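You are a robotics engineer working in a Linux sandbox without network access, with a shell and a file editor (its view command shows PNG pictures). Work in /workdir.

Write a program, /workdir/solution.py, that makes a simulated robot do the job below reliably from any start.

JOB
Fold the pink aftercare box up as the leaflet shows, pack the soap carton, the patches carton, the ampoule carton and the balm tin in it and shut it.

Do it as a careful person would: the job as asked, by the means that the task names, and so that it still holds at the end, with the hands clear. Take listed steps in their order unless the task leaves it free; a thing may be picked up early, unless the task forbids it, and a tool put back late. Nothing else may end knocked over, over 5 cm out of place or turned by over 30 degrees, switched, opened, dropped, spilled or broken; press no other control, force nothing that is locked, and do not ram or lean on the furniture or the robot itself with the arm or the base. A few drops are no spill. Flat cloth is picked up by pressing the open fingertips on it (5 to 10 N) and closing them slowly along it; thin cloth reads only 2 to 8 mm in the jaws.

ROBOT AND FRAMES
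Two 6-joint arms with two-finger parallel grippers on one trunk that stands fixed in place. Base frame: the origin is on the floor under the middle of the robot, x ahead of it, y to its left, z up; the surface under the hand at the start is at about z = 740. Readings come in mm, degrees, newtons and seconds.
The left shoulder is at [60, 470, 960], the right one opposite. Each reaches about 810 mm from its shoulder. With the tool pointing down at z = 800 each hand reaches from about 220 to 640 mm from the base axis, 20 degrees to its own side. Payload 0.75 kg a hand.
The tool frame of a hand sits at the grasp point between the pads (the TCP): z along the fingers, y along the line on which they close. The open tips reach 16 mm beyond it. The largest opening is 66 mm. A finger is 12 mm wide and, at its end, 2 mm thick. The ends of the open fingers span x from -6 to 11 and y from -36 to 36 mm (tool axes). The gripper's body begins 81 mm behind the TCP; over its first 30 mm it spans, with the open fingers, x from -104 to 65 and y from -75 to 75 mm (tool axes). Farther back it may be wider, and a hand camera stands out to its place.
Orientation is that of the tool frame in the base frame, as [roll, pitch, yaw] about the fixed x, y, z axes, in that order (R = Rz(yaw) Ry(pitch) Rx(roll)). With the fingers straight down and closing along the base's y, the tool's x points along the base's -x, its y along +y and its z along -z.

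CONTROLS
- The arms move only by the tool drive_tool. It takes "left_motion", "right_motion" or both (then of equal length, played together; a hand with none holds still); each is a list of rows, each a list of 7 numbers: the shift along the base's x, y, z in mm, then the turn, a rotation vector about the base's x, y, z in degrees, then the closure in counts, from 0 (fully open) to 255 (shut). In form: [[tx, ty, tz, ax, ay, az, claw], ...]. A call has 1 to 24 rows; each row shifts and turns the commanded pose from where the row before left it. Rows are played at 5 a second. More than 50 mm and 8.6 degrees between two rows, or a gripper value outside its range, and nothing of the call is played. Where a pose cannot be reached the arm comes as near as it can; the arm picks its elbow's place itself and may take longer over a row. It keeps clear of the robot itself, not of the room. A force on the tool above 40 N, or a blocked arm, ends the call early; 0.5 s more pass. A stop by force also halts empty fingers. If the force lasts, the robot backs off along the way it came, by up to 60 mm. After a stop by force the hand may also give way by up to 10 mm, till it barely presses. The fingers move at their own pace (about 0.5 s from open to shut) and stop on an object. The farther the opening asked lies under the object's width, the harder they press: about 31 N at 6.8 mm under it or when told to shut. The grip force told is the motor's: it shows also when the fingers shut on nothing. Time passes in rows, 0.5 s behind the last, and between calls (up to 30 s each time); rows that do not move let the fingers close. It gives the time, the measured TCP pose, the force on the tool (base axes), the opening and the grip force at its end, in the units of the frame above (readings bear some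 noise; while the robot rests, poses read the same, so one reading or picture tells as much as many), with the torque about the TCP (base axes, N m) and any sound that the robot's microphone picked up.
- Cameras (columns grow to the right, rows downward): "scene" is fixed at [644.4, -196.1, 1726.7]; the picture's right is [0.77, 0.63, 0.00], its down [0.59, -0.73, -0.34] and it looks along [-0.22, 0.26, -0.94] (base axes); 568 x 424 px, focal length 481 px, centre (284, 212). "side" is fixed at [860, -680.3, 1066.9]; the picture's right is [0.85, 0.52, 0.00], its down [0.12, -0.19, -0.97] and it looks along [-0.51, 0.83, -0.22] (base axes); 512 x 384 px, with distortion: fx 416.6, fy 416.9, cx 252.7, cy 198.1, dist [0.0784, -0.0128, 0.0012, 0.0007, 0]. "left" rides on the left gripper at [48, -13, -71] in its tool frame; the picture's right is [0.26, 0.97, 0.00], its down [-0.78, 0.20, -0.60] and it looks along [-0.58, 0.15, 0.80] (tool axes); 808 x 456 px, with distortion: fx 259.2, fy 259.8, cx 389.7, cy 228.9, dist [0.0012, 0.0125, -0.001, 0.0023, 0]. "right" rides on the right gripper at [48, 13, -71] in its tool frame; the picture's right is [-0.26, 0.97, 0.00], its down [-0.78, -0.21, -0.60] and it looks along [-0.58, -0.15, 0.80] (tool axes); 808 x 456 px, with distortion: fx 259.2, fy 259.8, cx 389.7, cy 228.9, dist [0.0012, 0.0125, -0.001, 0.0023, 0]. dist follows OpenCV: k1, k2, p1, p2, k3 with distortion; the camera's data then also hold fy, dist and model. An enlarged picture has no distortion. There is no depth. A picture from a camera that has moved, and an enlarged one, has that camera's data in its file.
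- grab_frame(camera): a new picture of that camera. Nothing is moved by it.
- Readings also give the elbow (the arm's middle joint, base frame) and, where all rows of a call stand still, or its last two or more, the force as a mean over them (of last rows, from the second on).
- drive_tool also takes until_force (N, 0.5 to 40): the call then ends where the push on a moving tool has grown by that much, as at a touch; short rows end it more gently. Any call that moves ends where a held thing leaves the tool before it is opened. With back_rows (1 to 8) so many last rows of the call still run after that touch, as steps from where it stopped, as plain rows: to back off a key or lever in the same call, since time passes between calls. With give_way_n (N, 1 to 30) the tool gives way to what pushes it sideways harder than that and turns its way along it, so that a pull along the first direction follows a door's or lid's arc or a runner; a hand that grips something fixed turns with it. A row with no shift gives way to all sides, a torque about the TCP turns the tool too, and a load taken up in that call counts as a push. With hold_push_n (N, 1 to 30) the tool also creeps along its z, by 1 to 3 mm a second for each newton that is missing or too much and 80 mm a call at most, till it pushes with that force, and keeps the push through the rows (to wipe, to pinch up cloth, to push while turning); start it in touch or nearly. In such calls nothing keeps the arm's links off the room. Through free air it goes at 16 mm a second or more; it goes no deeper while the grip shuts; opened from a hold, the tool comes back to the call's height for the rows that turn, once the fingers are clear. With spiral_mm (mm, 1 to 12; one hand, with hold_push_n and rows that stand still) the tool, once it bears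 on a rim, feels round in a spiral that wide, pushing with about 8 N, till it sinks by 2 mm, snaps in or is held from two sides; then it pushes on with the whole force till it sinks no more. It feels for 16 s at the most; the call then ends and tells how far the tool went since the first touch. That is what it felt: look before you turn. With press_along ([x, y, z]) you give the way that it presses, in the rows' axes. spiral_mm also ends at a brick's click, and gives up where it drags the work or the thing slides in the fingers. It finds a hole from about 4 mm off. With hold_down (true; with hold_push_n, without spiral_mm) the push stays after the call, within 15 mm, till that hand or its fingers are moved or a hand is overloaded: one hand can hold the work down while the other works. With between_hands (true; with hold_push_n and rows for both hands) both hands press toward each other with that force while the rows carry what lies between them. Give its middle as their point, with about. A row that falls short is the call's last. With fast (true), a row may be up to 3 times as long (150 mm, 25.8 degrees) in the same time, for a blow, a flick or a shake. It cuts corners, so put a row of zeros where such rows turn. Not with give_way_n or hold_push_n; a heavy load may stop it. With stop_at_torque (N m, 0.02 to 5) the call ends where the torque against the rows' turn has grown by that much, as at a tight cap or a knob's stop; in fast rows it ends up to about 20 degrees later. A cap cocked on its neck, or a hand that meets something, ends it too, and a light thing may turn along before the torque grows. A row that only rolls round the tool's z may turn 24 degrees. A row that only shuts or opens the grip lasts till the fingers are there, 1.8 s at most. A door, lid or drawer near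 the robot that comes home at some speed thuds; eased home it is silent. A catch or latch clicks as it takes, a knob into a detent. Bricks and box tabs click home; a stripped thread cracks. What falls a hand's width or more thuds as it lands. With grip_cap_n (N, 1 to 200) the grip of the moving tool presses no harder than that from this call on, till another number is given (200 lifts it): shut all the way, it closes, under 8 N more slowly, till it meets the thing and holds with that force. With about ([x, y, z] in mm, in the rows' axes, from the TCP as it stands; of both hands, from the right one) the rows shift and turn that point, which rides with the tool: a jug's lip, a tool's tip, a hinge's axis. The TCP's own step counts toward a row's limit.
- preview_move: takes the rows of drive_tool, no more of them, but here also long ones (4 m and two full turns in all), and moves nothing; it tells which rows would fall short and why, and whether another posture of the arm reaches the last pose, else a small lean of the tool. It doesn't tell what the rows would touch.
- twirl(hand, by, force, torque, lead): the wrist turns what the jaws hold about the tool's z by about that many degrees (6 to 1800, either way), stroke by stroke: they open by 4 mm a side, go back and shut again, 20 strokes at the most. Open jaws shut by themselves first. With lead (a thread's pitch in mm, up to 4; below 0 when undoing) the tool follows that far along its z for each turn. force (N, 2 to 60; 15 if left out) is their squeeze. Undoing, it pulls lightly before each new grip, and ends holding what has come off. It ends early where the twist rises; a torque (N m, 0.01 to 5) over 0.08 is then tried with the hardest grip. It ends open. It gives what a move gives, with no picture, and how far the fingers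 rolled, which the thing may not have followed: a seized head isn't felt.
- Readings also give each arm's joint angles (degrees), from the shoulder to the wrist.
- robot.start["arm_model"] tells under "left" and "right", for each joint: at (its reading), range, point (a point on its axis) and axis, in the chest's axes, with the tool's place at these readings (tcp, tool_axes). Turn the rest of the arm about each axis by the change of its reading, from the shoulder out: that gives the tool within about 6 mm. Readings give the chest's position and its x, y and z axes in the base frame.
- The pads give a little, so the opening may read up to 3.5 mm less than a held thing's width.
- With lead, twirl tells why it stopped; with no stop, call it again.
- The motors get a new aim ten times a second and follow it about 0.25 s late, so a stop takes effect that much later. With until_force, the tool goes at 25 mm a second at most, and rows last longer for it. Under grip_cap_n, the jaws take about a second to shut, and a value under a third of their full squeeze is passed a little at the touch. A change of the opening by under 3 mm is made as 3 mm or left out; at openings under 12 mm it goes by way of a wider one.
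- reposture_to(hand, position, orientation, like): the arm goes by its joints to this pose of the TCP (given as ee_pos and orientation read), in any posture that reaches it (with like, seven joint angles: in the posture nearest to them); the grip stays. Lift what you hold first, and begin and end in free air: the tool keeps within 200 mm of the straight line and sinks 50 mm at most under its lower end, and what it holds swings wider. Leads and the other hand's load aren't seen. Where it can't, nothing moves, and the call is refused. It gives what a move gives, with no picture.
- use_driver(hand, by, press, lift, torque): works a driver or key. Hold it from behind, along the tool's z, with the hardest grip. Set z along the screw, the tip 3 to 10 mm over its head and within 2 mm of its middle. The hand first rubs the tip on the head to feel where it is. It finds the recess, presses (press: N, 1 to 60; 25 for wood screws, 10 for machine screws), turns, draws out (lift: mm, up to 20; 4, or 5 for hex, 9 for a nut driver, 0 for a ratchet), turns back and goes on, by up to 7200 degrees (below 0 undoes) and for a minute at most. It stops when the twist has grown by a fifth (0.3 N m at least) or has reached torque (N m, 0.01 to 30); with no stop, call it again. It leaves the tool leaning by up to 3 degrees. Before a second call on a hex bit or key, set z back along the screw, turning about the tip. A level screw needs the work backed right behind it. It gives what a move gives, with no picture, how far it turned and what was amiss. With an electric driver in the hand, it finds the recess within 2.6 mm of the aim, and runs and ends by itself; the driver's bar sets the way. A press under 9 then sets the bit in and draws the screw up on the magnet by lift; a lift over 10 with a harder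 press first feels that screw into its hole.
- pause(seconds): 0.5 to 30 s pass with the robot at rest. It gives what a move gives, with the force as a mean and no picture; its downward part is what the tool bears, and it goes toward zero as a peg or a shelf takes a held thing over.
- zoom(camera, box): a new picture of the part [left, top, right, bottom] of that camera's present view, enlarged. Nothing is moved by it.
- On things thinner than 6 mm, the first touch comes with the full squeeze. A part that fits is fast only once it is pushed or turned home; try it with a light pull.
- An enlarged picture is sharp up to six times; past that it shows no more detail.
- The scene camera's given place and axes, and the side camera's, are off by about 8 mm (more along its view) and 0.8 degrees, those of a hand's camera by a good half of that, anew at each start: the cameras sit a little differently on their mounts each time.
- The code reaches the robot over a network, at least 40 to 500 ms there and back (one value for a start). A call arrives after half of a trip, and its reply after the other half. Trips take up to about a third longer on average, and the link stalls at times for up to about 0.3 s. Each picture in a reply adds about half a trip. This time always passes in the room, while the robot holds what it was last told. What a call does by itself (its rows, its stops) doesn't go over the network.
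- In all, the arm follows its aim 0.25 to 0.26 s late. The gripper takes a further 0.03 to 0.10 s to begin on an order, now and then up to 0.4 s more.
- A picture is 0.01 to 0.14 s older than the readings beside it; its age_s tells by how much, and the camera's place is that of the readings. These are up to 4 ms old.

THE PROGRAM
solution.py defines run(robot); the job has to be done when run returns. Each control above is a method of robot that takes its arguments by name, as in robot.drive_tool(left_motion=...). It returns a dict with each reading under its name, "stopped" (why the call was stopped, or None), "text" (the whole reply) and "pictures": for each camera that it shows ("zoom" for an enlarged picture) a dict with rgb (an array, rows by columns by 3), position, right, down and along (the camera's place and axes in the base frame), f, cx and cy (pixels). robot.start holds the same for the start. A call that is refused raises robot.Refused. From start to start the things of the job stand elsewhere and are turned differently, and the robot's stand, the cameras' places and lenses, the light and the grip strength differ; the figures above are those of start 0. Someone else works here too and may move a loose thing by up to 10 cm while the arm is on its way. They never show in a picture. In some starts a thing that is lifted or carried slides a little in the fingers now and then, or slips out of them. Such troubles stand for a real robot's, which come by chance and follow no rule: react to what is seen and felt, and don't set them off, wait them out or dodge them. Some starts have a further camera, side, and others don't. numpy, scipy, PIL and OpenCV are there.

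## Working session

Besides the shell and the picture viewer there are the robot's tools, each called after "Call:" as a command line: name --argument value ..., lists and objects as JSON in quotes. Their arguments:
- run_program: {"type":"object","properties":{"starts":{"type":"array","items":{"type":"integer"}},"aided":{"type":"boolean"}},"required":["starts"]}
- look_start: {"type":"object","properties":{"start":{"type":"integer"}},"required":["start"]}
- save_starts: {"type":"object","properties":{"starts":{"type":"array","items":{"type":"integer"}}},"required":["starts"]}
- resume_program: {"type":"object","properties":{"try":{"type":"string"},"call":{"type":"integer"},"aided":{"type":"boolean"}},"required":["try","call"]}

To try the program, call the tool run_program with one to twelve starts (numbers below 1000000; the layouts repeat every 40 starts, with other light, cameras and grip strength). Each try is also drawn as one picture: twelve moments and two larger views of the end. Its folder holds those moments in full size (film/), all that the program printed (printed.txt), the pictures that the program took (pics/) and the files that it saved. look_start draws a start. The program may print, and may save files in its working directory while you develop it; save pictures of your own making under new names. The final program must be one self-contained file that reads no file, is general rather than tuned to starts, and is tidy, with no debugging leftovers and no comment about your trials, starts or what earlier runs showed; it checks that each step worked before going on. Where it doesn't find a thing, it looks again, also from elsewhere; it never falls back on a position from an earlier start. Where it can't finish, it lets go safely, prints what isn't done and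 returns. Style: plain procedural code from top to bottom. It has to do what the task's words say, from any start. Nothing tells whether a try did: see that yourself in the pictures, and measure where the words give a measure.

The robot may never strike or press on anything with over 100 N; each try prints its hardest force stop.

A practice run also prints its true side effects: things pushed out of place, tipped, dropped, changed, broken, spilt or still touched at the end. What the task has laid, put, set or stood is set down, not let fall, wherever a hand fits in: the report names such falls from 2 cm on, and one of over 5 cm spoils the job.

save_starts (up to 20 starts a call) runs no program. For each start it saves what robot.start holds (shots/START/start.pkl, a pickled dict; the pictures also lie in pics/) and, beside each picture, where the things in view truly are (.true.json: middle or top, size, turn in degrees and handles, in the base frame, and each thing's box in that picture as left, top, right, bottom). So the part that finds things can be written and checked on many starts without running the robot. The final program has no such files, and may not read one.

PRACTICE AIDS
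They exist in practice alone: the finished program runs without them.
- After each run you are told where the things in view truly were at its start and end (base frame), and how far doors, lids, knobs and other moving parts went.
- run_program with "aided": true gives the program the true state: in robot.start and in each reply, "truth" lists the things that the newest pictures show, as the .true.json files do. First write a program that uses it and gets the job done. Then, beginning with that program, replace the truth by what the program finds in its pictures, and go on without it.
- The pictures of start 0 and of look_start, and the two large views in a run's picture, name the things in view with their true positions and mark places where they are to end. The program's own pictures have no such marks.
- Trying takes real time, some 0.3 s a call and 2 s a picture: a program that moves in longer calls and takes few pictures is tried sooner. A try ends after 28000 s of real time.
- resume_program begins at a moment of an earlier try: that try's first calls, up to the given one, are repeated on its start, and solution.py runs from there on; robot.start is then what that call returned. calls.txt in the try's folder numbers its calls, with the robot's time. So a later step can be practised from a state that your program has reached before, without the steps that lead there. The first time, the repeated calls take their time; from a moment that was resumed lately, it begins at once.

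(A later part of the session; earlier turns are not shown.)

View /tmp/a.png

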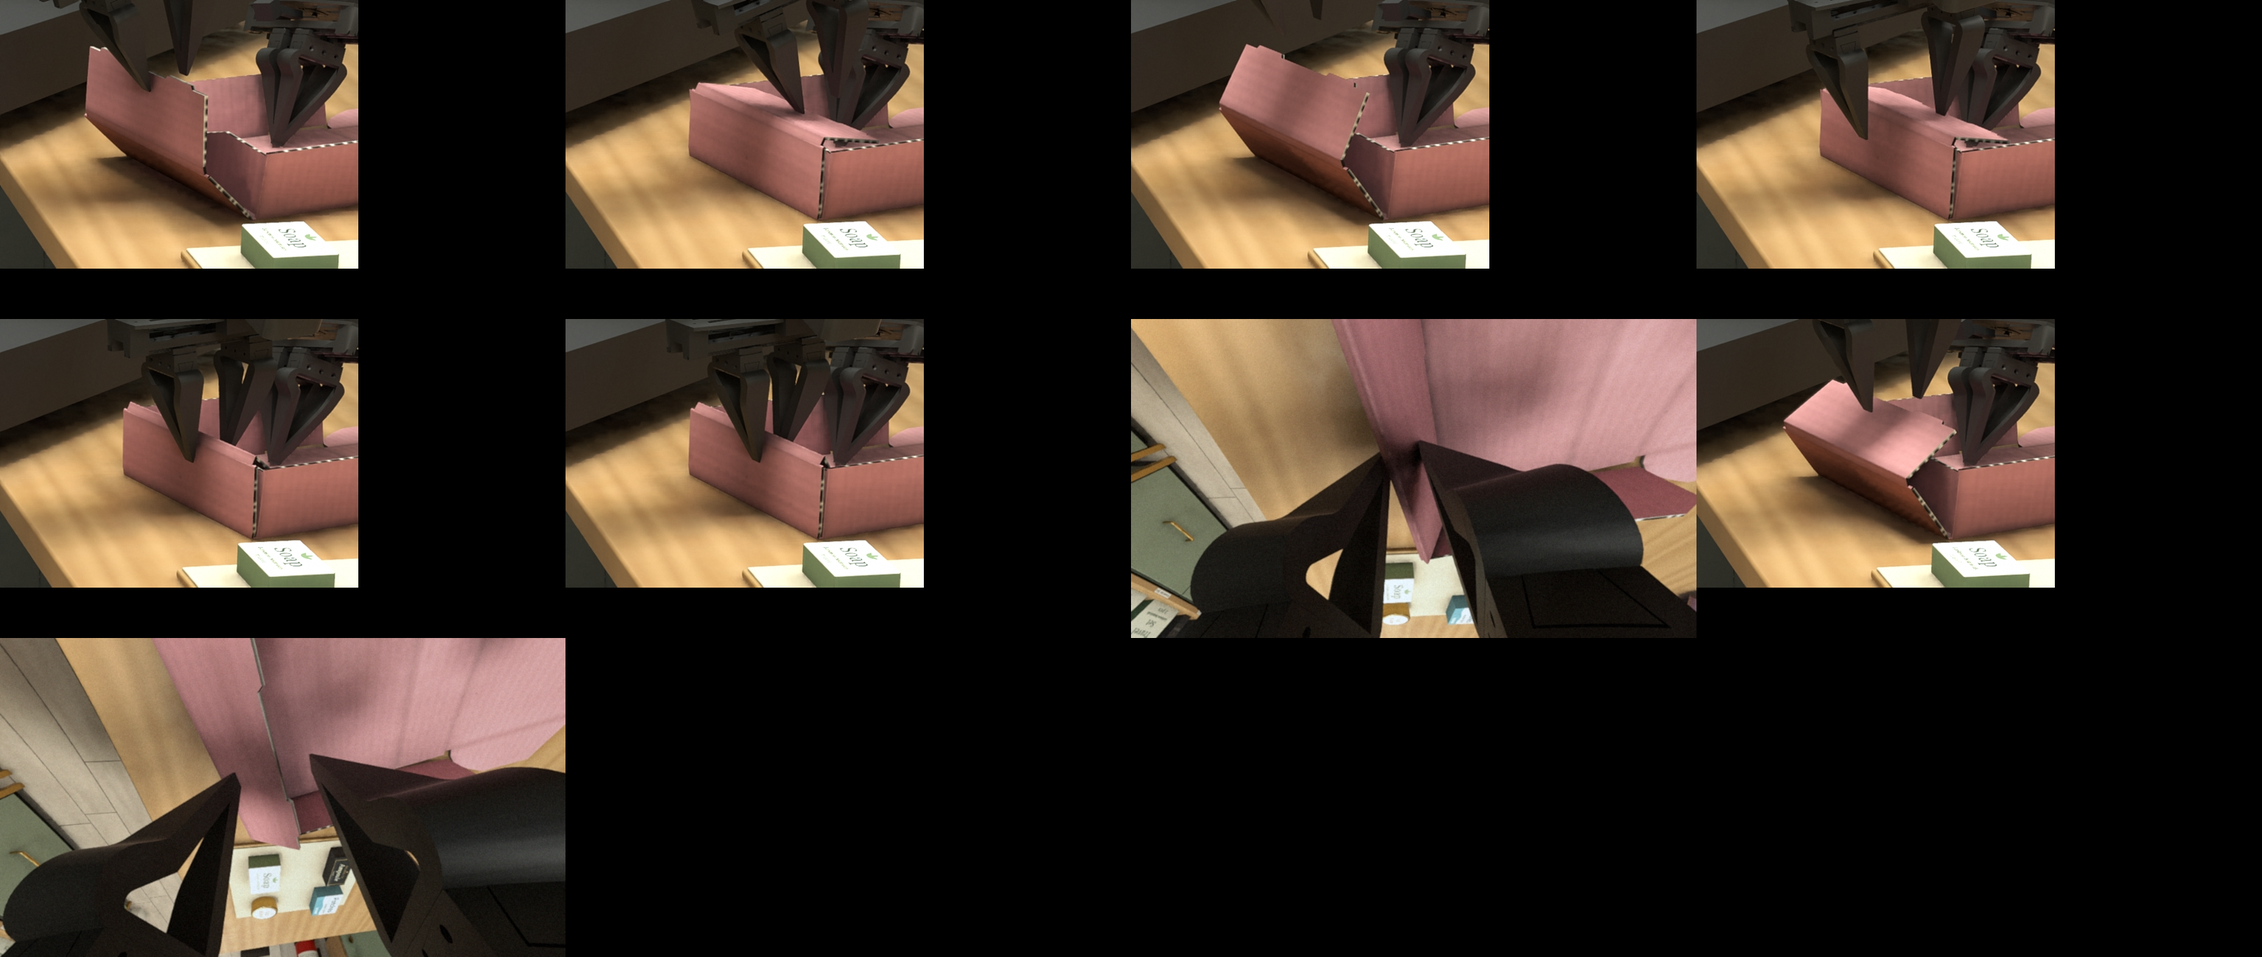

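```bash
cd /workdir && wc -l src/*.py exp/*.py tools/*.py && cat src/kin0.py
```

```text
   34 src/kin0.py
  227 src/mot0.py
   53 src/vis0.py
   15 exp/e1.py
   12 exp/e2.py
   11 exp/e3.py
   14 exp/e4.py
    9 exp/e5.py
   41 tools/dry.py
   12 tools/last.py
    9 tools/mk.py
   28 tools/util.py
  465 total
import numpy as np, time, pickle
from scipy.spatial.transform import Rotation as Rot
JOINTS=[0,1,3,4,5,6]
def rotv(v): return Rot.from_rotvec(v).as_matrix()
def logr(R): return Rot.from_matrix(R).as_rotvec()
def unit(v): v=np.asarray(v,float); return v/np.linalg.norm(v)
def axis_rot(a,t):
    K=np.array([[0,-a[2],a[1]],[a[2],0,-a[0]],[-a[1],a[0],0]])
    return np.eye(3)+np.sin(t)*K+(1-np.cos(t))*K@K
def make_model(start,hand):
    m=start['arm_model'][hand]; c=np.array([0,0,960.])
    U,_,Vt=np.linalg.svd(np.array(m['tool_axes']).T)
    return dict(at=np.radians(m['at'])[JOINTS],point=np.array(m['point'])[JOINTS]+c,axis=np.array([unit(m['axis'][j]) for j in JOINTS]),tcp=np.array(m['tcp'])+c,R=U@Vt,range=np.radians(m['range'])[JOINTS])
def fk(m,q,jac=False):
    R=np.eye(3);t=np.zeros(3);A=[];P=[]
    for a,p,d in zip(m['axis'],m['point'],q-m['at']):
        A.append(R@a);P.append(R@p+t)
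        r=axis_rot(a,d); t=t+R@(p-r@p); R=R@r
    p=R@m['tcp']+t
    if not jac: return p,R@m['R']
    A=np.array(A);P=np.array(P)
    return p,R@m['R'],np.vstack([np.cross(A,p-P).T,A.T]),P
def ik(m,p,R,q):
    q=np.array(q,float);w=np.array([1,1,1,200,200,200.])
    for i in range(60):
        p1,R1,J,_=fk(m,q,True); e=np.r_[p-p1,logr(R@R1.T)]*w
        if np.abs(e).max()<0.01: break
        J=J*w[:,None]; d=np.linalg.solve(J.T@J+4*np.eye(6),J.T@e)
        q=np.clip(q+d*min(1,0.4/np.abs(d).max()),m['range'][:,0],m['range'][:,1])
    return q,np.linalg.norm(e)
def read_pose(r,h): return np.array(r[h+'_ee_pos']),Rot.from_euler('xyz',r[h+'_orientation'],degrees=True).as_matrix()
def read_q(r,h): return np.radians(r[h+'_joint angles'])[JOINTS]
def tool(z,x):
    z=unit(z);x=unit(np.asarray(x,float)-z*np.dot(x,z));return np.array([x,np.cross(z,x),z]).T
```

```bash
cd /workdir && cat src/mot0.py
```

```text
class Abort(Exception): pass
SAG=np.radians([0,0.15,0.1,0.6,0.55,0]); FRIC=np.radians([0.24,0.8,0.6,0.2,0.2,0.42])
COMP=np.radians([.72,.22,.27,1.5,.62,5]); W={'log':[]}
def grav(M,q):
    p,R,J,P=fk(M,q,True); A=J[3:].T; tau=np.zeros(6)
    for m,c,l in [(0.8,(P[1]+P[2])/2,2),(0.45,(P[2]+P[3])/2,3),(0.45,P[4]*.7+P[3]*.3,4),(0.15,P[5],5),(0.75,p-R[:,2]*115-R[:,0]*10,6)]:
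        tau[:l]+=(A[:l]*np.cross((c-P[:l])/1000,[0,0,-9.81*m])).sum(1)
    return tau
def set_box(x,y,yaw): W['Rb']=axis_rot([0,0,1],np.radians(yaw)); W['tb']=np.array([x,y,740.])
def true_pose(h,r=None):
    a=W[h]; r=r or W['r']; q=ik(a['M'],*read_pose(r,h),read_q(r,h))[0]; return fk(a['M'],q+a['dq'])
def tip_off(w,f): return np.array([2.5,f*w/2,16.])
def tip_now(h,f=0):
    p,R=true_pose(h); return W['Rb'].T@(p+R@tip_off(W['r'][h+'_gripper_width'],f)-W['tb'])
def pose(tip,z,x,w=0,f=0,F=(0,0,0)):
    R=W['Rb']@tool(z,x); F=W['Rb']@np.array(F,float); o=R@tip_off(w,f); return (W['tb']+W['Rb']@np.array(tip,float)-o,R,w,np.r_[F/1000,np.cross(o/1000,F)])
def play(aims,**kw):
    import re
    n=max(len(v) for v in aims.values()); k=0
    while k<n:
        rows={}; m=0
        for h,v in aims.items():
            p0,R0=W[h]['cmd']; rows[h]=[]
            for i in range(k,min(n,k+24)):
                p,R,c=v[min(i,len(v)-1)]; d=np.r_[p-p0,np.degrees(logr(R@R0.T))]; d/=max(1,np.linalg.norm(d[:3])/49,np.linalg.norm(d[3:])/8.5)
                rows[h].append(list(d)+[c]); p0=p0+d[:3]; R0=rotv(np.radians(d[3:]))@R0
            W[h]['cmd']=(p0,R0)
        r=W['r']=W['robot'].drive_tool(**{h+'_motion':v for h,v in rows.items()},**kw); W['n']+=1
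        if 'heard' in r.get('text','') or 'click' in r.get('text',''): LOG('SOUND',W['n'],[l for l in r['text'].split('\n') if 'heard' in l or 'click' in l][0][-100:])
        if r['stopped']:
            LOG('STOP',W['n'],r['stopped'][:80])
            if 'limit' in r['stopped']: raise Abort('force stop')
            for h in rows: W[h]['cmd']=read_pose(r,h); W[h]['lost']=True
            if 'left the tool' not in r['stopped']: return r['stopped']
            k+=max(0,int(re.search(r'row (\d+)',r['stopped']).group(1))-1)
        else: k+=24
def rows_for(h,path,speed,turn=35):
    a=W[h]; M=a['M']; rows=[]
    for p,R,w,F in path:
        p0,R0,w0,F0=a['at']; dr=logr(R@R0.T); n=int(max(np.linalg.norm(p-p0)/speed,np.degrees(np.linalg.norm(dr))/turn,abs(w-w0)/min(120,speed*.7),np.linalg.norm(F[:3]-F0[:3])*100)*5+0.999) or 1
        for k in range(1,n+1):
            q,e=ik(M,p0+(p-p0)*k/n,rotv(dr*k/n)@R0,a['q'])
            if e>1: raise Abort('unreachable %s %d %s %s'%(h,e,p.round(),np.degrees(q).round()))
            qf=q+COMP*(fk(M,q,True)[2].T@(F0+(F-F0)*k/n))
            a['dir']=np.clip(a['dir']+np.degrees(qf-a.get('qf',a['q']))/0.15,-1,1); a['q']=q; a['qf']=qf
            pc,Rc=fk(M,qf-a['dq']-SAG*grav(M,q)+FRIC*a['dir'])
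            if 'check' in W: W['check'](h,q,w0+(w-w0)*k/n)
            rows.append((pc,Rc,a.get('claw') or int(round(255*min(1,1-(w0+(w-w0)*k/n-a.get('squeeze',0))/66)))))
        a['at']=(p,R,w,F)
    return rows
def go(speed=120,kw={},**paths):
    return play({h:rows_for(h,p if isinstance(p,list) else [p],speed) for h,p in paths.items()},**kw)
def snap(tag,cams=('side',),c=(0,0,25),size=170):
    out={}
    for cam in cams:
        sd=W['cams'][cam]
        if W.get('dry'): continue
        if cam in('left','right'): z=W['robot'].grab_frame(camera=cam); pic=z['pictures'][cam]
        else:
            d=W['tb']+W['Rb']@np.array(c,float)-sd['position']; D=d@sd['along']; u=sd['f']*(d@sd['right'])/D+sd['cx']; v=sd['f']*(d@sd['down'])/D+sd['cy']; w=size*sd['f']/D
            H,Wd=sd['rgb'].shape[:2]
            z=W['robot'].zoom(camera=cam,box=[max(0,int(u-w)),max(0,int(v-w*.75)),min(Wd,int(u+w)),min(H,int(v+w*.75))])
        W['n']+=1
        for t in z.get('truth',[]):
            if 'now' in t: out[''.join(w[0] for w in t['name'].split()[3:]) if t['name'][-3:]!='lid' else 'lid']=round(t['now'])
            elif t['name']=='pink aftercare box': out['box']=t['centre']+[t['yaw'],t['tilt']]
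    r=W['r']; LOG(tag,W['n'],{k:v for k,v in out.items() if v},*[(h[0],tip_now(h,W[h].get('f',0)).round(1).tolist(),r[h+'_wrist_force']) for h in('left','right')])
    return out
def LOG(*a): print(*a,file=open('log.txt','a'))
def mark(tag):
    pickle.dump({k:v for k,v in W.items() if k!='robot'},open(f'st_{tag}.pkl','wb')); LOG('MARK',tag,W['n'])
def begin(robot,dq):
    S=robot.start; W.update(robot=robot,r=S,n=0,cams=S['pictures'])
    for h,s in (('left',1),('right',-1)):
        M=make_model(S,h); p=np.array([330,250*s,1000.]); R=tool([0,0,-1],[-1,0,0])
        W['r']=robot.reposture_to(hand=h,position=list(p),orientation=[180,0,180]); W['n']+=1
        W[h]=dict(M=M,cmd=(p,R),at=(p,R,66,np.zeros(6)),q=ik(M,p,R,read_q(W['r'],h))[0],dq=np.radians(dq[h]),dir=np.zeros(6))
def resume(robot,blob):
    import base64,zlib
    W.update(pickle.loads(zlib.decompress(base64.b64decode(blob)))); W['robot']=robot
DQ5={'left':[-0.3,0,0.3,0.8,-0.7,-2.7],'right':[0,-0.2,0.7,0.9,-1.3,1.0]}

def box_truth(dry=None):
    if W.get('dry'): return dry and set_box(*dry)
    z=W['robot'].grab_frame(camera='side'); W['n']+=1
    b=[t for t in z['truth'] if t['name']=='pink aftercare box'][0]; set_box(b['centre'][0],b['centre'][1],b['yaw']); LOG('box',b['centre'],b['yaw'])
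def drag(h,at,d,z=(0,0,-1),x=(-1,0,0),F=12):
    at=np.array(at,float); u=unit(d)*F*0.4; tb=W['tb']+W['Rb']@[*d,0]
    go(**{h:[pose([*at,75],z,x),pose([*at,15],z,x)]})
    go(30,**{h:[pose([*at,3],z,x),pose([*at,3],z,x,F=(0,0,-F))]}); at=at+d
    go(40,**{h:[pose([*at,3],z,x,F=(u[0],u[1],-F))]})
    go(**{h:[pose([*at,3],z,x),pose([*at,75],z,x)]}); W['tb']=tb; box_truth()

def toward(h,tip,b):
    u=W['Rb'].T@(W['tb']-[60,470 if h=='left' else -470,740])+tip; u[2]=0; u=unit(u); b=np.radians(b)
    return u*np.sin(b)-[0,0,np.cos(b)],-u
def pin(h,at,b,F=14,zx=None,top=2.5):
    tip=np.array([*at,top+5*np.sin(np.radians(b))]); z,x=zx or toward(h,tip,b); W[h]['f']=0
    go(**{h:[pose(tip+[0,0,80],z,x),pose(tip+[0,0,12],z,x)]}); go(25,**{h:[pose(tip,z,x),pose(tip,z,x,F=(0,0,-F))]}); W[h]['pin']=(pose(tip,z,x),pose(tip+[0,0,90],z,x))
def unpin(h): go(**{h:list(W[h]['pin'])})
def park(h,x=330,y=250,z=1000): go(200,**{h:(np.array([x,y*(1 if h=='left' else -1),z],float),tool([0,0,-1],[-1,0,0]),W[h]['at'][2],np.zeros(6))})
def run(robot):
    try: main(robot)
    except Abort as e: print(e); LOG(e)
def shift2(x,y,yaw,N=11):
    at={'right':np.array([20,-10,5.]),'left':np.array([0,190,2.5])}; zx={'right':toward('right',at['right'],28),'left':toward('left',at['left'],0)}
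    def P(h,up=0,F=(0,0,0)): return pose(at[h]+[0,0,up],*zx[h],F=F)
    go(left=P('left',80)); go(**{h:[P(h,80),P(h,12)] for h in at}); go(25,**{h:[P(h),P(h,0,(0,0,-N))] for h in at})
    R0,t0=W['Rb'],W['tb']; y0=np.degrees(np.arctan2(R0[1,0],R0[0,0])); paths={h:[] for h in at}; n=int(max(abs(yaw-y0)/3,np.hypot(x-t0[0],y-t0[1])/8))+2
    set_box(x,y,yaw); d={h:W['Rb'].T@(W['tb']-t0)+at[h]-W['Rb'].T@R0@at[h] for h in at}; a=np.radians(yaw-y0)+1e-6
    F={h:0.4*N*d[h]/np.hypot(np.linalg.norm(d[h]),a*100)+s*0.4*N*a*100/np.hypot(np.linalg.norm(d[h]),a*100)*np.array([0.9,0,0])+[0,0,-N] for h,s in(('right',1),('left',-1))}
    for k in [0,0,0]+list(np.linspace(0,1,n)):
        set_box(t0[0]+(x-t0[0])*k,t0[1]+(y-t0[1])*k,y0+(yaw-y0)*k)
        for h in at: paths[h].append(P(h,0,F[h]))
    go(100,**paths); go(**{h:[P(h),P(h,80)] for h in at}); box_truth()
def pincher(h,hinge,d,xs,lean=0):
    """pose maker: inner tip a inside the hinge, hand tilted by t (outer finger rises)"""
    d=np.array([*d,0.]); x=np.cross([0,0,1],d)*xs; R0=tool([0,0,-1],x); f=-int(np.sign(R0[:,1]@d)); W[h]['f']=f; R0=R0@axis_rot([0,1,0],np.radians(lean))
    def P(t,w,N=0,a=7,up=0):
        R=axis_rot(np.cross(d,[0,0,1]),np.radians(t))@R0; return pose(np.array([*hinge,2.5+up])-a*d,R[:,2],R[:,0],w,f,(0,0,-N))
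    return P,f
def wait(s):
    W['robot'].pause(seconds=s); W['n']+=1
def width_for(th,t,a,L=49.7):
    th,t=np.radians([th,t]); e=np.array([L*np.cos(th)+1.2*np.sin(th)+a,L*np.sin(th)-1.2*np.cos(th)-1.3])
    w=e@[np.cos(t),np.sin(t)]-0.105*(e@[-np.sin(t),np.cos(t)])
    if e@[-np.sin(t),np.cos(t)]>0: w=max(w,(a*np.sin(th)+1.2+1.3*np.cos(th))/np.sin(th-t))
    return w
def G(h): LOG('   grip',W['r'][h+'_gripper_width'],W['r'][h+'_grip_force'])
def vtouch(h,P,f,a=7,w=64):
    g=lambda v,p,**k: go(v,k,**{h:p})
    g(120,[P(3,w,0,a,20),P(3,w,0,a,8)]); g(20,[P(3,w,0,a),P(3,w,12,a)]); zi=tip_now(h,f)[2]; e1=tip_now(h,-f)[2]-zi-w*np.sin(np.radians(3))
    g(20,[P(-2.3,w,12,a),P(-7,w,12,a,5.3)]); zo=tip_now(h,-f)[2]; e2=zo-tip_now(h,f)[2]+w*np.sin(np.radians(7))
    t=np.degrees((zo-zi-(e1+e2)/2)/w)-0.5; LOG('V',round(zi,1),round(zo,1),round(e1,1),round(e2,1),round(t,1)); return t
def catch(h,P,f,L,a=7,top=48,hold=4):
    A=W[h]; g=lambda v,p,**k: go(v,k,**{h:p}); w=min(65,L+a+6); g(150,[P(3,w,0,a,70)])
    t=vtouch(h,P,f,a,w)+0.4
    g(20,[P(t,w,20,a)]); A['claw']=255
    g(100,[P(t,L+a,20,a)]*3+[P(t+3.5*k/6,L+a,20,a) for k in range(1,7)],grip_cap_n=9); G(h)
    g(100,[P(top,L+a-3,20,a)]); wait(hold); G(h); A['claw']=0; LOG('s1',truth())
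    g(40,[P(top,66,10,a),P(top,66,0,a,8),P(5,66,0,a,8)]); resync(h); tr=truth(); LOG('rel',tr,W['tb'][:2]); return tr
def stroke(h,P,f,L,a,th0,goal,hold=5,cap=11,N=20,top=44,t0=2):
    A=W[h]; g=lambda v,p,**k: go(v,k,**{h:p}); wd=lambda: W['r'][h+'_gripper_width'] if not W.get('dry') else A['at'][2]
    g(60,[P(t0+2,66,0,a,8)]); g(25,[P(t0+2,66,0,a),P(t0,66,N,a)])
    w0=min(65,width_for(th0,t0,a,L)); ar=a
    if th0<50: A['squeeze']=8; g(35,[P(t0,w0,N,a)]*4,grip_cap_n=8); G(h); ar=a+(wd()-w0 if wd()>w0-5.5 and th0<40 else 0)
    if th0>=40: th0+=8
    hh=L*np.sin(np.radians(th0-t0))-ar*np.sin(np.radians(t0)); path=[]; top=min(top,np.degrees(np.arcsin(min(1,0.65*L/ar)))); r=ar*np.sin(np.radians(top))
    for th in np.linspace(th0,goal,int((goal-th0)/9)+2):
        x=np.radians(th); t=max([t0]+[t for t in np.arange(t0,top,0.5) if L*np.sin(x-np.radians(t))-ar*np.sin(np.radians(t))>=max(min(hh,22),hh-0.6*(th-th0)) or th-t>90])
        if th>90+top: t=min(t,1+np.degrees(np.arctan2(r*np.sin(x)-1.2*np.cos(x)-1.3,ar+r*np.cos(x)+1.2*np.sin(x))))
        path.append((th,t,width_for(th,t,ar,L)))
    done=path[:1]; out=[]
    while len(done)<len(path):
        k=len(done); part=[p for p in path[k:] if p[2]>path[k-1][2]-9] or path[k:k+1]; done+=part
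        A['squeeze']=5 if part[0][0]-part[0][1]<52 else 1
        g(60,[P(t,w,N,a) for th,t,w in part],grip_cap_n=cap); th,t,w=part[-1]; out.append((round(th),round(t),round(w),wd(),W['r'][h+'_grip_force'],round(W['r'][h+'_wrist_force'][2])))
        if wd()>w+4: g(60,[P(t,wd(),N,a)]); break
    LOG(round(ar,1),out); wait(hold); LOG('s',truth(),W['tb'][:2]); A['squeeze']=0
    g(40,[P(t,66,10,a),P(t,66,0,a,8),P(5,66,0,a,8)]); resync(h); tr=truth(); LOG('rel',tr,W['tb'][:2]); return tr
def flat_fold(h,name,hinge,d,xs,L,goal,a=7):
    P,f=pincher(h,hinge,d,xs); W[h]['C']=(*hinge,25); th=catch(h,P,f,L,a).get(name,28)
    for i in range(3):
        a=min(L*0.72 if goal<145 else L+4,61-L*np.cos(np.radians(th))); top=min(goal,75+a*2*49.7/L)
        th=stroke(h,P,f,L,a,th,top).get(name,0.6*(top-3))
        if top==goal and th>0.6*goal-8: break
    go(**{h:P(5,66,0,a,70)})
def truth(box=(150,110,420,280)):
    if W.get('dry'): return {}
    z=W['robot'].zoom(camera='side',box=list(box)); W['n']+=1; out={}
    for t in z['truth']:
        if 'now' in t: out[''.join(w[0] for w in t['name'].split()[3:]) if t['name'][-4:]!='x lid' else 'lid']=round(t['now'])
        elif t['name']=='pink aftercare box': set_box(t['centre'][0],t['centre'][1],t['yaw'])
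    return {k:v for k,v in out.items() if v}
def recentre(h,x,y,at=(0,20),tol=6):
    for i in range(3):
        t=W['Rb'].T@(np.array([x,y,740])-W['tb'])
        if np.linalg.norm(t)<tol: break
        z,xx=toward(h,np.array([*at,0.]),0); W[h]['at']=W[h]['at']; drag(h,at,t[:2],z,xx)
def resync(h,force=False):
    a=W[h]
    if a.pop('lost',False) or force:
        p,R=a['cmd']; W['r']=W['robot'].reposture_to(hand=h,position=list(p),orientation=list(Rot.from_matrix(R).as_euler('xyz',degrees=True)),like=W['r'][h+'_joint angles']); W['n']+=1
def lean(bx,by):
    return unit([np.tan(np.radians(bx)),np.tan(np.radians(by)),-1])
def ear(h,sx,sy,bx=(4,-14),by=(8,20),goal=130,z=14,r=45,w=30):
    x=(0,sy,0); f=sx*int(np.sign(tool([0,0,-1],x)[0,1])); W[h]['f']=f
    def P(e,F=0,up=0):
        k=np.clip((e-60)/70,0,1); k2=np.clip(e/70,0,1); zz=lean(-sx*(bx[0]+(bx[1]-bx[0])*k),-sy*(by[0]+(by[1]-by[0])*k2)); c,s=np.cos(np.radians(e)),np.sin(np.radians(e))
        u=np.array([-sx*s,sy*c,0]); n=np.array([sx*c,sy*s,0])
        pts=np.array([[i*(5+.32*d),f*(0.1*d,2+.47*d)[j],-d] for d in (0,30) for i in (-1,1) for j in (0,1)])@tool(zz,x).T
        return pose(np.array([sx*88.5,sy*63.3,z+up])+r*u+(1.2-(pts@n).min())*n,zz,x,w,f,-F*n)
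    C=(sx*60,sy*60,25)
    go(**{h:[P(-18,0,70),P(-18)]}); go(40,**{h:[P(0),P(20,1),P(40,1.5),P(60,1.5)]}); LOG('e60',truth()); go(40,**{h:[P(75,2),P(90,2)]}); LOG('e90',truth())
    go(40,**{h:[P(e,2) for e in np.linspace(90,goal,4)[1:]]}); wait(3); LOG('egoal',truth()); snap('',('side',),C,130); wait(3)
    go(60,**{h:[P(e) for e in (110,90,70,55)]+[P(55,0,70)]}); resync(h); LOG('rel',truth(),W['tb'][:2])
def settle(x,y,yaw,tol=7):
    for i in range(4):
        y0=np.degrees(np.arctan2(W['Rb'][1,0],W['Rb'][0,0]))
        if abs(y0-yaw)<3 and np.hypot(*(W['tb'][:2]-[x,y]))<tol: break
        shift2(x,y,yaw)
    park('right')
def front_geo(phi,T,r):
    d=lambda a: np.array([-np.cos(np.radians(a)),np.sin(np.radians(a))])
    return np.array([-66.5,1.2])+51.2*d(phi)+6.8*d((phi+T)/2)+r*d(T)+1.2*d(T-90)
def front_up(h='right',x0=8,T0=18):
    x=(-1,0,0); f=-int(np.sign(tool([0,0,-1],x)[1,1])); W[h]['f']=f; C=(0,-70,35)
    def P(phi,T,b=16,F=0,w=30,d=(0,0)):
        t=np.radians(b+6); up=np.array([-np.sin(t),np.cos(t)]); k=np.clip((T-(b+60))/30,0,1)
        p=(front_geo(phi,T,48.5)-11*up)*(1-k)+k*front_geo(phi,T,38)+d
        return pose([x0,*p],lean(0,b),x,w,f,F*np.array([0,np.sin(np.radians(T)),np.cos(np.radians(T))]))
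    go(**{h:[P(0,T0,d=(-10,70)),P(0,T0,d=(-10,10))]}); go(30,**{h:[P(0,T0,d=(-10,0)),P(0,T0,d=(1,0))]}); LOG('touch',truth())
    go(40,**{h:[P(T*0.45-8*(1-T/90),T,F=1.5) for T in (30,45,60,75,90)]}); LOG('T90',truth()); snap('',('side',),C,130)
    go(40,**{h:[P(min(88,T*0.45),T,F=2.5) for T in (110,130,150,170,190,205)]}); wait(3); LOG('T205',truth()); snap('',('side',),C,130); wait(3)
    go(60,**{h:[P(min(88,T*0.45),T) for T in (190,170,150,130,110)]+[P(50,110,d=(-15,40))]}); resync(h); tr=truth(); LOG('rel',tr,W['tb'][:2]); snap('',('side',),C,130); return tr
def front_roll(phi0,T0,h='right',x0=8):
    x=(-1,0,0); f=int(np.sign(tool([0,0,-1],x)[1,1])); W[h]['f']=f; C=(0,-70,35)
    def P(phi,T,b=10,F=0,w=66,d=(0,0),r=36):
        p=front_geo(phi,T,r)+d; return pose([x0,*p],lean(0,b),x,w,f,F*np.array([0,np.sin(np.radians(T)),np.cos(np.radians(T))]))
    go(**{h:[P(phi0,T0,16,d=(-15,40)),P(phi0,T0,16,d=(-12,4))]})
    go(40,**{h:[P(np.interp(T,(T0,195),(phi0,90)),T,np.interp(T,(130,200),(16,8)),F=2) for T in np.linspace(T0+10,205,6)]}); LOG('T205',truth()); snap('',('side',),C,130)
    wf=lambda T,r=36: front_geo(90,T,r)[0]+68
    go(30,**{h:[P(90,210,6,2,wf(210))]}); LOG('held',truth()); mark('held')
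    go(30,dict(grip_cap_n=25),**{h:[P(90,T,2,2,wf(T)) for T in (225,240,250)]}); G(h); LOG('T250',truth()); snap('',('side',),C,130)
    go(20,**{h:[P(90,T,2,0,wf(T)) for T in (260,270)]}); G(h); LOG('T270',truth()); W[h]['claw']=255
    go(20,**{h:[P(90,270,2,0,9)]*4}); G(h); LOG('pinch',truth()); snap('',('side',h),C,130); wait(4); W[h]['claw']=0
    go(30,**{h:[P(90,270,2,0,40,(15,0)),P(90,270,8,0,40,(15,70))]}); resync(h); LOG('rel',truth(),W['tb'][:2]); snap('',('side',h),C,130)
```

```bash
cd /workdir && cat exp/e5.py tools/mk.py tools/dry.py tools/last.py tools/util.py; ls; ls runs | tail -5
```

```text
def main(robot):
    resume(robot,BLOB); park('right'); unpin('left')
    for k in range(2):
        P,f=pincher('left',(0,-117.7),(0,-1),-1); tr=catch('left',P,f,55.3,5,45); go(left=P(5,66,0,4,80))
        if tr.get('iw',10)+tr.get('wt',0)>9: break
    settle(368,100,-31,10)
    pin('left',(-45,50),0,18,(lean(10,-22),(0,-1,0))); truth(); mark('iw')
    tr=front_up(T0=tr.get('iw',10)+tr.get('wt',8)); mark('up')
    front_roll(tr.get('fw',52),tr.get('fw',52)+tr.get('wt',33)+tr.get('iw',33)); mark('rolled')
# usage: mk.py exp.py [state.pkl] -> solution.py
import sys,pickle,zlib,base64,numpy as np
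src=''.join(open(f'/workdir/src/{n}.py').read() for n in ('kin0','mot0'))
if len(sys.argv)>2:
    W=pickle.load(open(sys.argv[2],'rb'))
    for p in W['cams'].values(): p['rgb']=np.zeros(p['rgb'].shape[:2],np.uint8)
    W['r'].pop('pictures',None)
    src+='BLOB=%r\n'%base64.b64encode(zlib.compress(pickle.dumps(W))); print('resume at call',W['n'])
open('/workdir/solution.py','w').write(src+open(sys.argv[1]).read())
# dry run of solution.py experiment: reach, wrist pitch, clearances (platform, table, other hand)
import sys,numpy as np,pickle,os
from scipy.spatial.distance import cdist
os.chdir('/tmp'); G={}; exec(open('/workdir/solution.py').read(),G); W=G['W']
def boxpts(x,y,z,s=10):
    g=np.meshgrid(*[np.linspace(a,b,max(2,int((b-a)/s)+2)) for a,b in (x,y,z)]); return np.stack([k.ravel() for k in g],1)
def body(h):
    s=13 if h=='right' else -13
    return np.vstack([boxpts((-22,20),(-75,75),(-95,-70)),boxpts((40,59),(s-12,s+12),(-88,-68)),boxpts((-117,-63),(-28,28),(-135,-94),14),boxpts((-65,30),(-35,35),(-200,-95),20)])
def fingers(w):
    P=[]
    for z,x0,x1,t in ((16,-2.5,7.5,2),(0,-9,10,9),(-15,-15,14,16),(-30,-22,18,23),(-47,-28,27,26),(-65,-20,20,26)):
        for f in (1,-1):
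            for x in np.linspace(x0,x1,4):
                for y in (0,t): P.append([x,f*(w/2+y),z])
    return np.array(P)
B={h:body(h) for h in('left','right')}; cur={}; worst={}
def check(h,q,w):
    p,R,J,P=G['fk'](W[h]['M'],q,True); b=B[h]@R.T+p; f=fingers(w)@R.T+p
    arm=np.linspace(P[2],P[4],12); cur[h]=(np.vstack([b,f]),arm); a=cur[h][0]
    m={h[0]+'pitch':abs(np.degrees(q[4])),h[0]+'reach':600-np.linalg.norm(P[4]-P[1]),h[0]+'table':b[:,2].min()-740,h[0]+'plat':np.hypot(np.maximum(a[:,0]-190,0),np.maximum(a[:,2]-833,0)).min(),
       h[0]+'lim':np.degrees(np.minimum(q-W[h]['M']['range'][:,0],W[h]['M']['range'][:,1]-q).min())}
    o=cur.get('left' if h=='right' else 'right')
    if o: m['hands']=min(cdist(a,o[0]).min(),cdist(a,o[1]).min()-30,cdist(arm,o[0]).min()-30,cdist(arm,o[1]).min()-60)
    for k,v in m.items(): worst[k]=min(worst.get(k,1e9),v)
LIM=dict(pitch=12,reach=15,table=15,plat=20,lim=10,hands=25)
class Fake:
    start=pickle.load(open('/workdir/shots/%s/start.pkl'%(sys.argv[1] if len(sys.argv)>1 else 5),'rb'))
    def drive_tool(s,**k):
        bad={k:round(v) for k,v in worst.items() if v<LIM[k if k=='hands' else k[1:]]}; worst.clear()
        if bad: print('  call',W['n']+1,bad)
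        return {**W['r'],'stopped':None}
    def reposture_to(s,**k): return W['r']
    def pause(s,**k): return W["r"]
res=G['resume']
def resume(r,b):
    res(r,b); W.update(dry=True,check=check)
    for h in('left','right'): check(h,W[h]['q'],W[h]['at'][2])
    worst.clear()
G['resume']=resume; G["LOG"]=lambda *a:print(a[0],end=" ") if a[0]!="   grip" else 0; G['mark']=lambda t:None
W.update(dry=True,check=check); G['run'](Fake()); print()
# usage: last.py [cols] [scale] [first] [last] -> prints log, sheet of pics in /tmp/a.png
import sys,glob,os; sys.path.insert(0,'/workdir/tools')
from util import *
d=sorted(glob.glob('/workdir/runs/*'))[-1]; print(d)
if os.path.exists('/tmp/a.png'): os.remove('/tmp/a.png')
if os.path.exists(d+'/log.txt'): print(open(d+'/log.txt').read())
a=sys.argv[1:]
def wide(f):
    j=json.load(open(f.replace('.png','.json'))); return 'side' in f or ('zoom' in f and j['f']<900)
fs=[f for f in sorted(glob.glob(d+'/pics/*.png')) if '/000_' not in f and (len(a)<5 or a[4] in f) and not wide(f)]
fs=fs[int(a[2]) if len(a)>2 else 0:int(a[3]) if len(a)>3 else None]
if fs: sheet(fs,'/tmp/a.png',int(a[0]) if a else 4,float(a[1]) if len(a)>1 else 0.7)
import json, numpy as np, cv2
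from PIL import Image
def load(path):
    p=json.load(open(path.replace('.png','.json')))
    p={k:(np.array(v,float) if isinstance(v,list) else v) for k,v in p.items()}
    p['rgb']=np.array(Image.open(path).convert('RGB'))
    return p
def project(p,P):
    P=np.asarray(P,float); d=P-p['position']
    z=d@p['along']; x=d@p['right']/z; y=d@p['down']/z
    if 'dist' in p:
        k1,k2,p1,p2,k3=p['dist']; r2=x*x+y*y; g=1+k1*r2+k2*r2*r2+k3*r2**3
        x,y=x*g+2*p1*x*y+p2*(r2+2*x*x), y*g+p1*(r2+2*y*y)+2*p2*x*y
    return np.stack([p['f']*x+p['cx'],p.get('fy',p['f'])*y+p['cy']],-1)
def rectify(p,c,yaw,xr,yr,s,z=742):
    a=np.radians(yaw); X,Y=np.meshgrid(np.arange(xr[0],xr[1],1/s),np.arange(yr[1],yr[0],-1/s))
    P=np.stack([c[0]+np.cos(a)*X-np.sin(a)*Y,c[1]+np.sin(a)*X+np.cos(a)*Y,0*X+z],-1)
    uv=project(p,P).astype(np.float32)
    im=cv2.remap(p['rgb'],uv[...,0],uv[...,1],cv2.INTER_CUBIC)
    h,w=p['rgb'].shape[:2]
    return im,(uv[...,0]>2)&(uv[...,0]<w-3)&(uv[...,1]>2)&(uv[...,1]<h-3)
def sheet(files,out,cols=3,scale=1.0):
    ims=[Image.open(f).convert('RGB') if isinstance(f,str) else Image.fromarray(f) for f in files]
    w=max(i.width for i in ims);h=max(i.height for i in ims)
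    im=Image.new('RGB',(w*cols,h*((len(ims)+cols-1)//cols)))
    for i,f in enumerate(ims): im.paste(f,((i%cols)*w,(i//cols)*h))
    if scale!=1: im=im.resize((int(im.width*scale),int(im.height*scale)),Image.LANCZOS)
    im.save(out)
exp
pics
runs
shots
solution.py
src
start0
tools
033_start5
034_start5
035_start5
036_start5
037_start5
```

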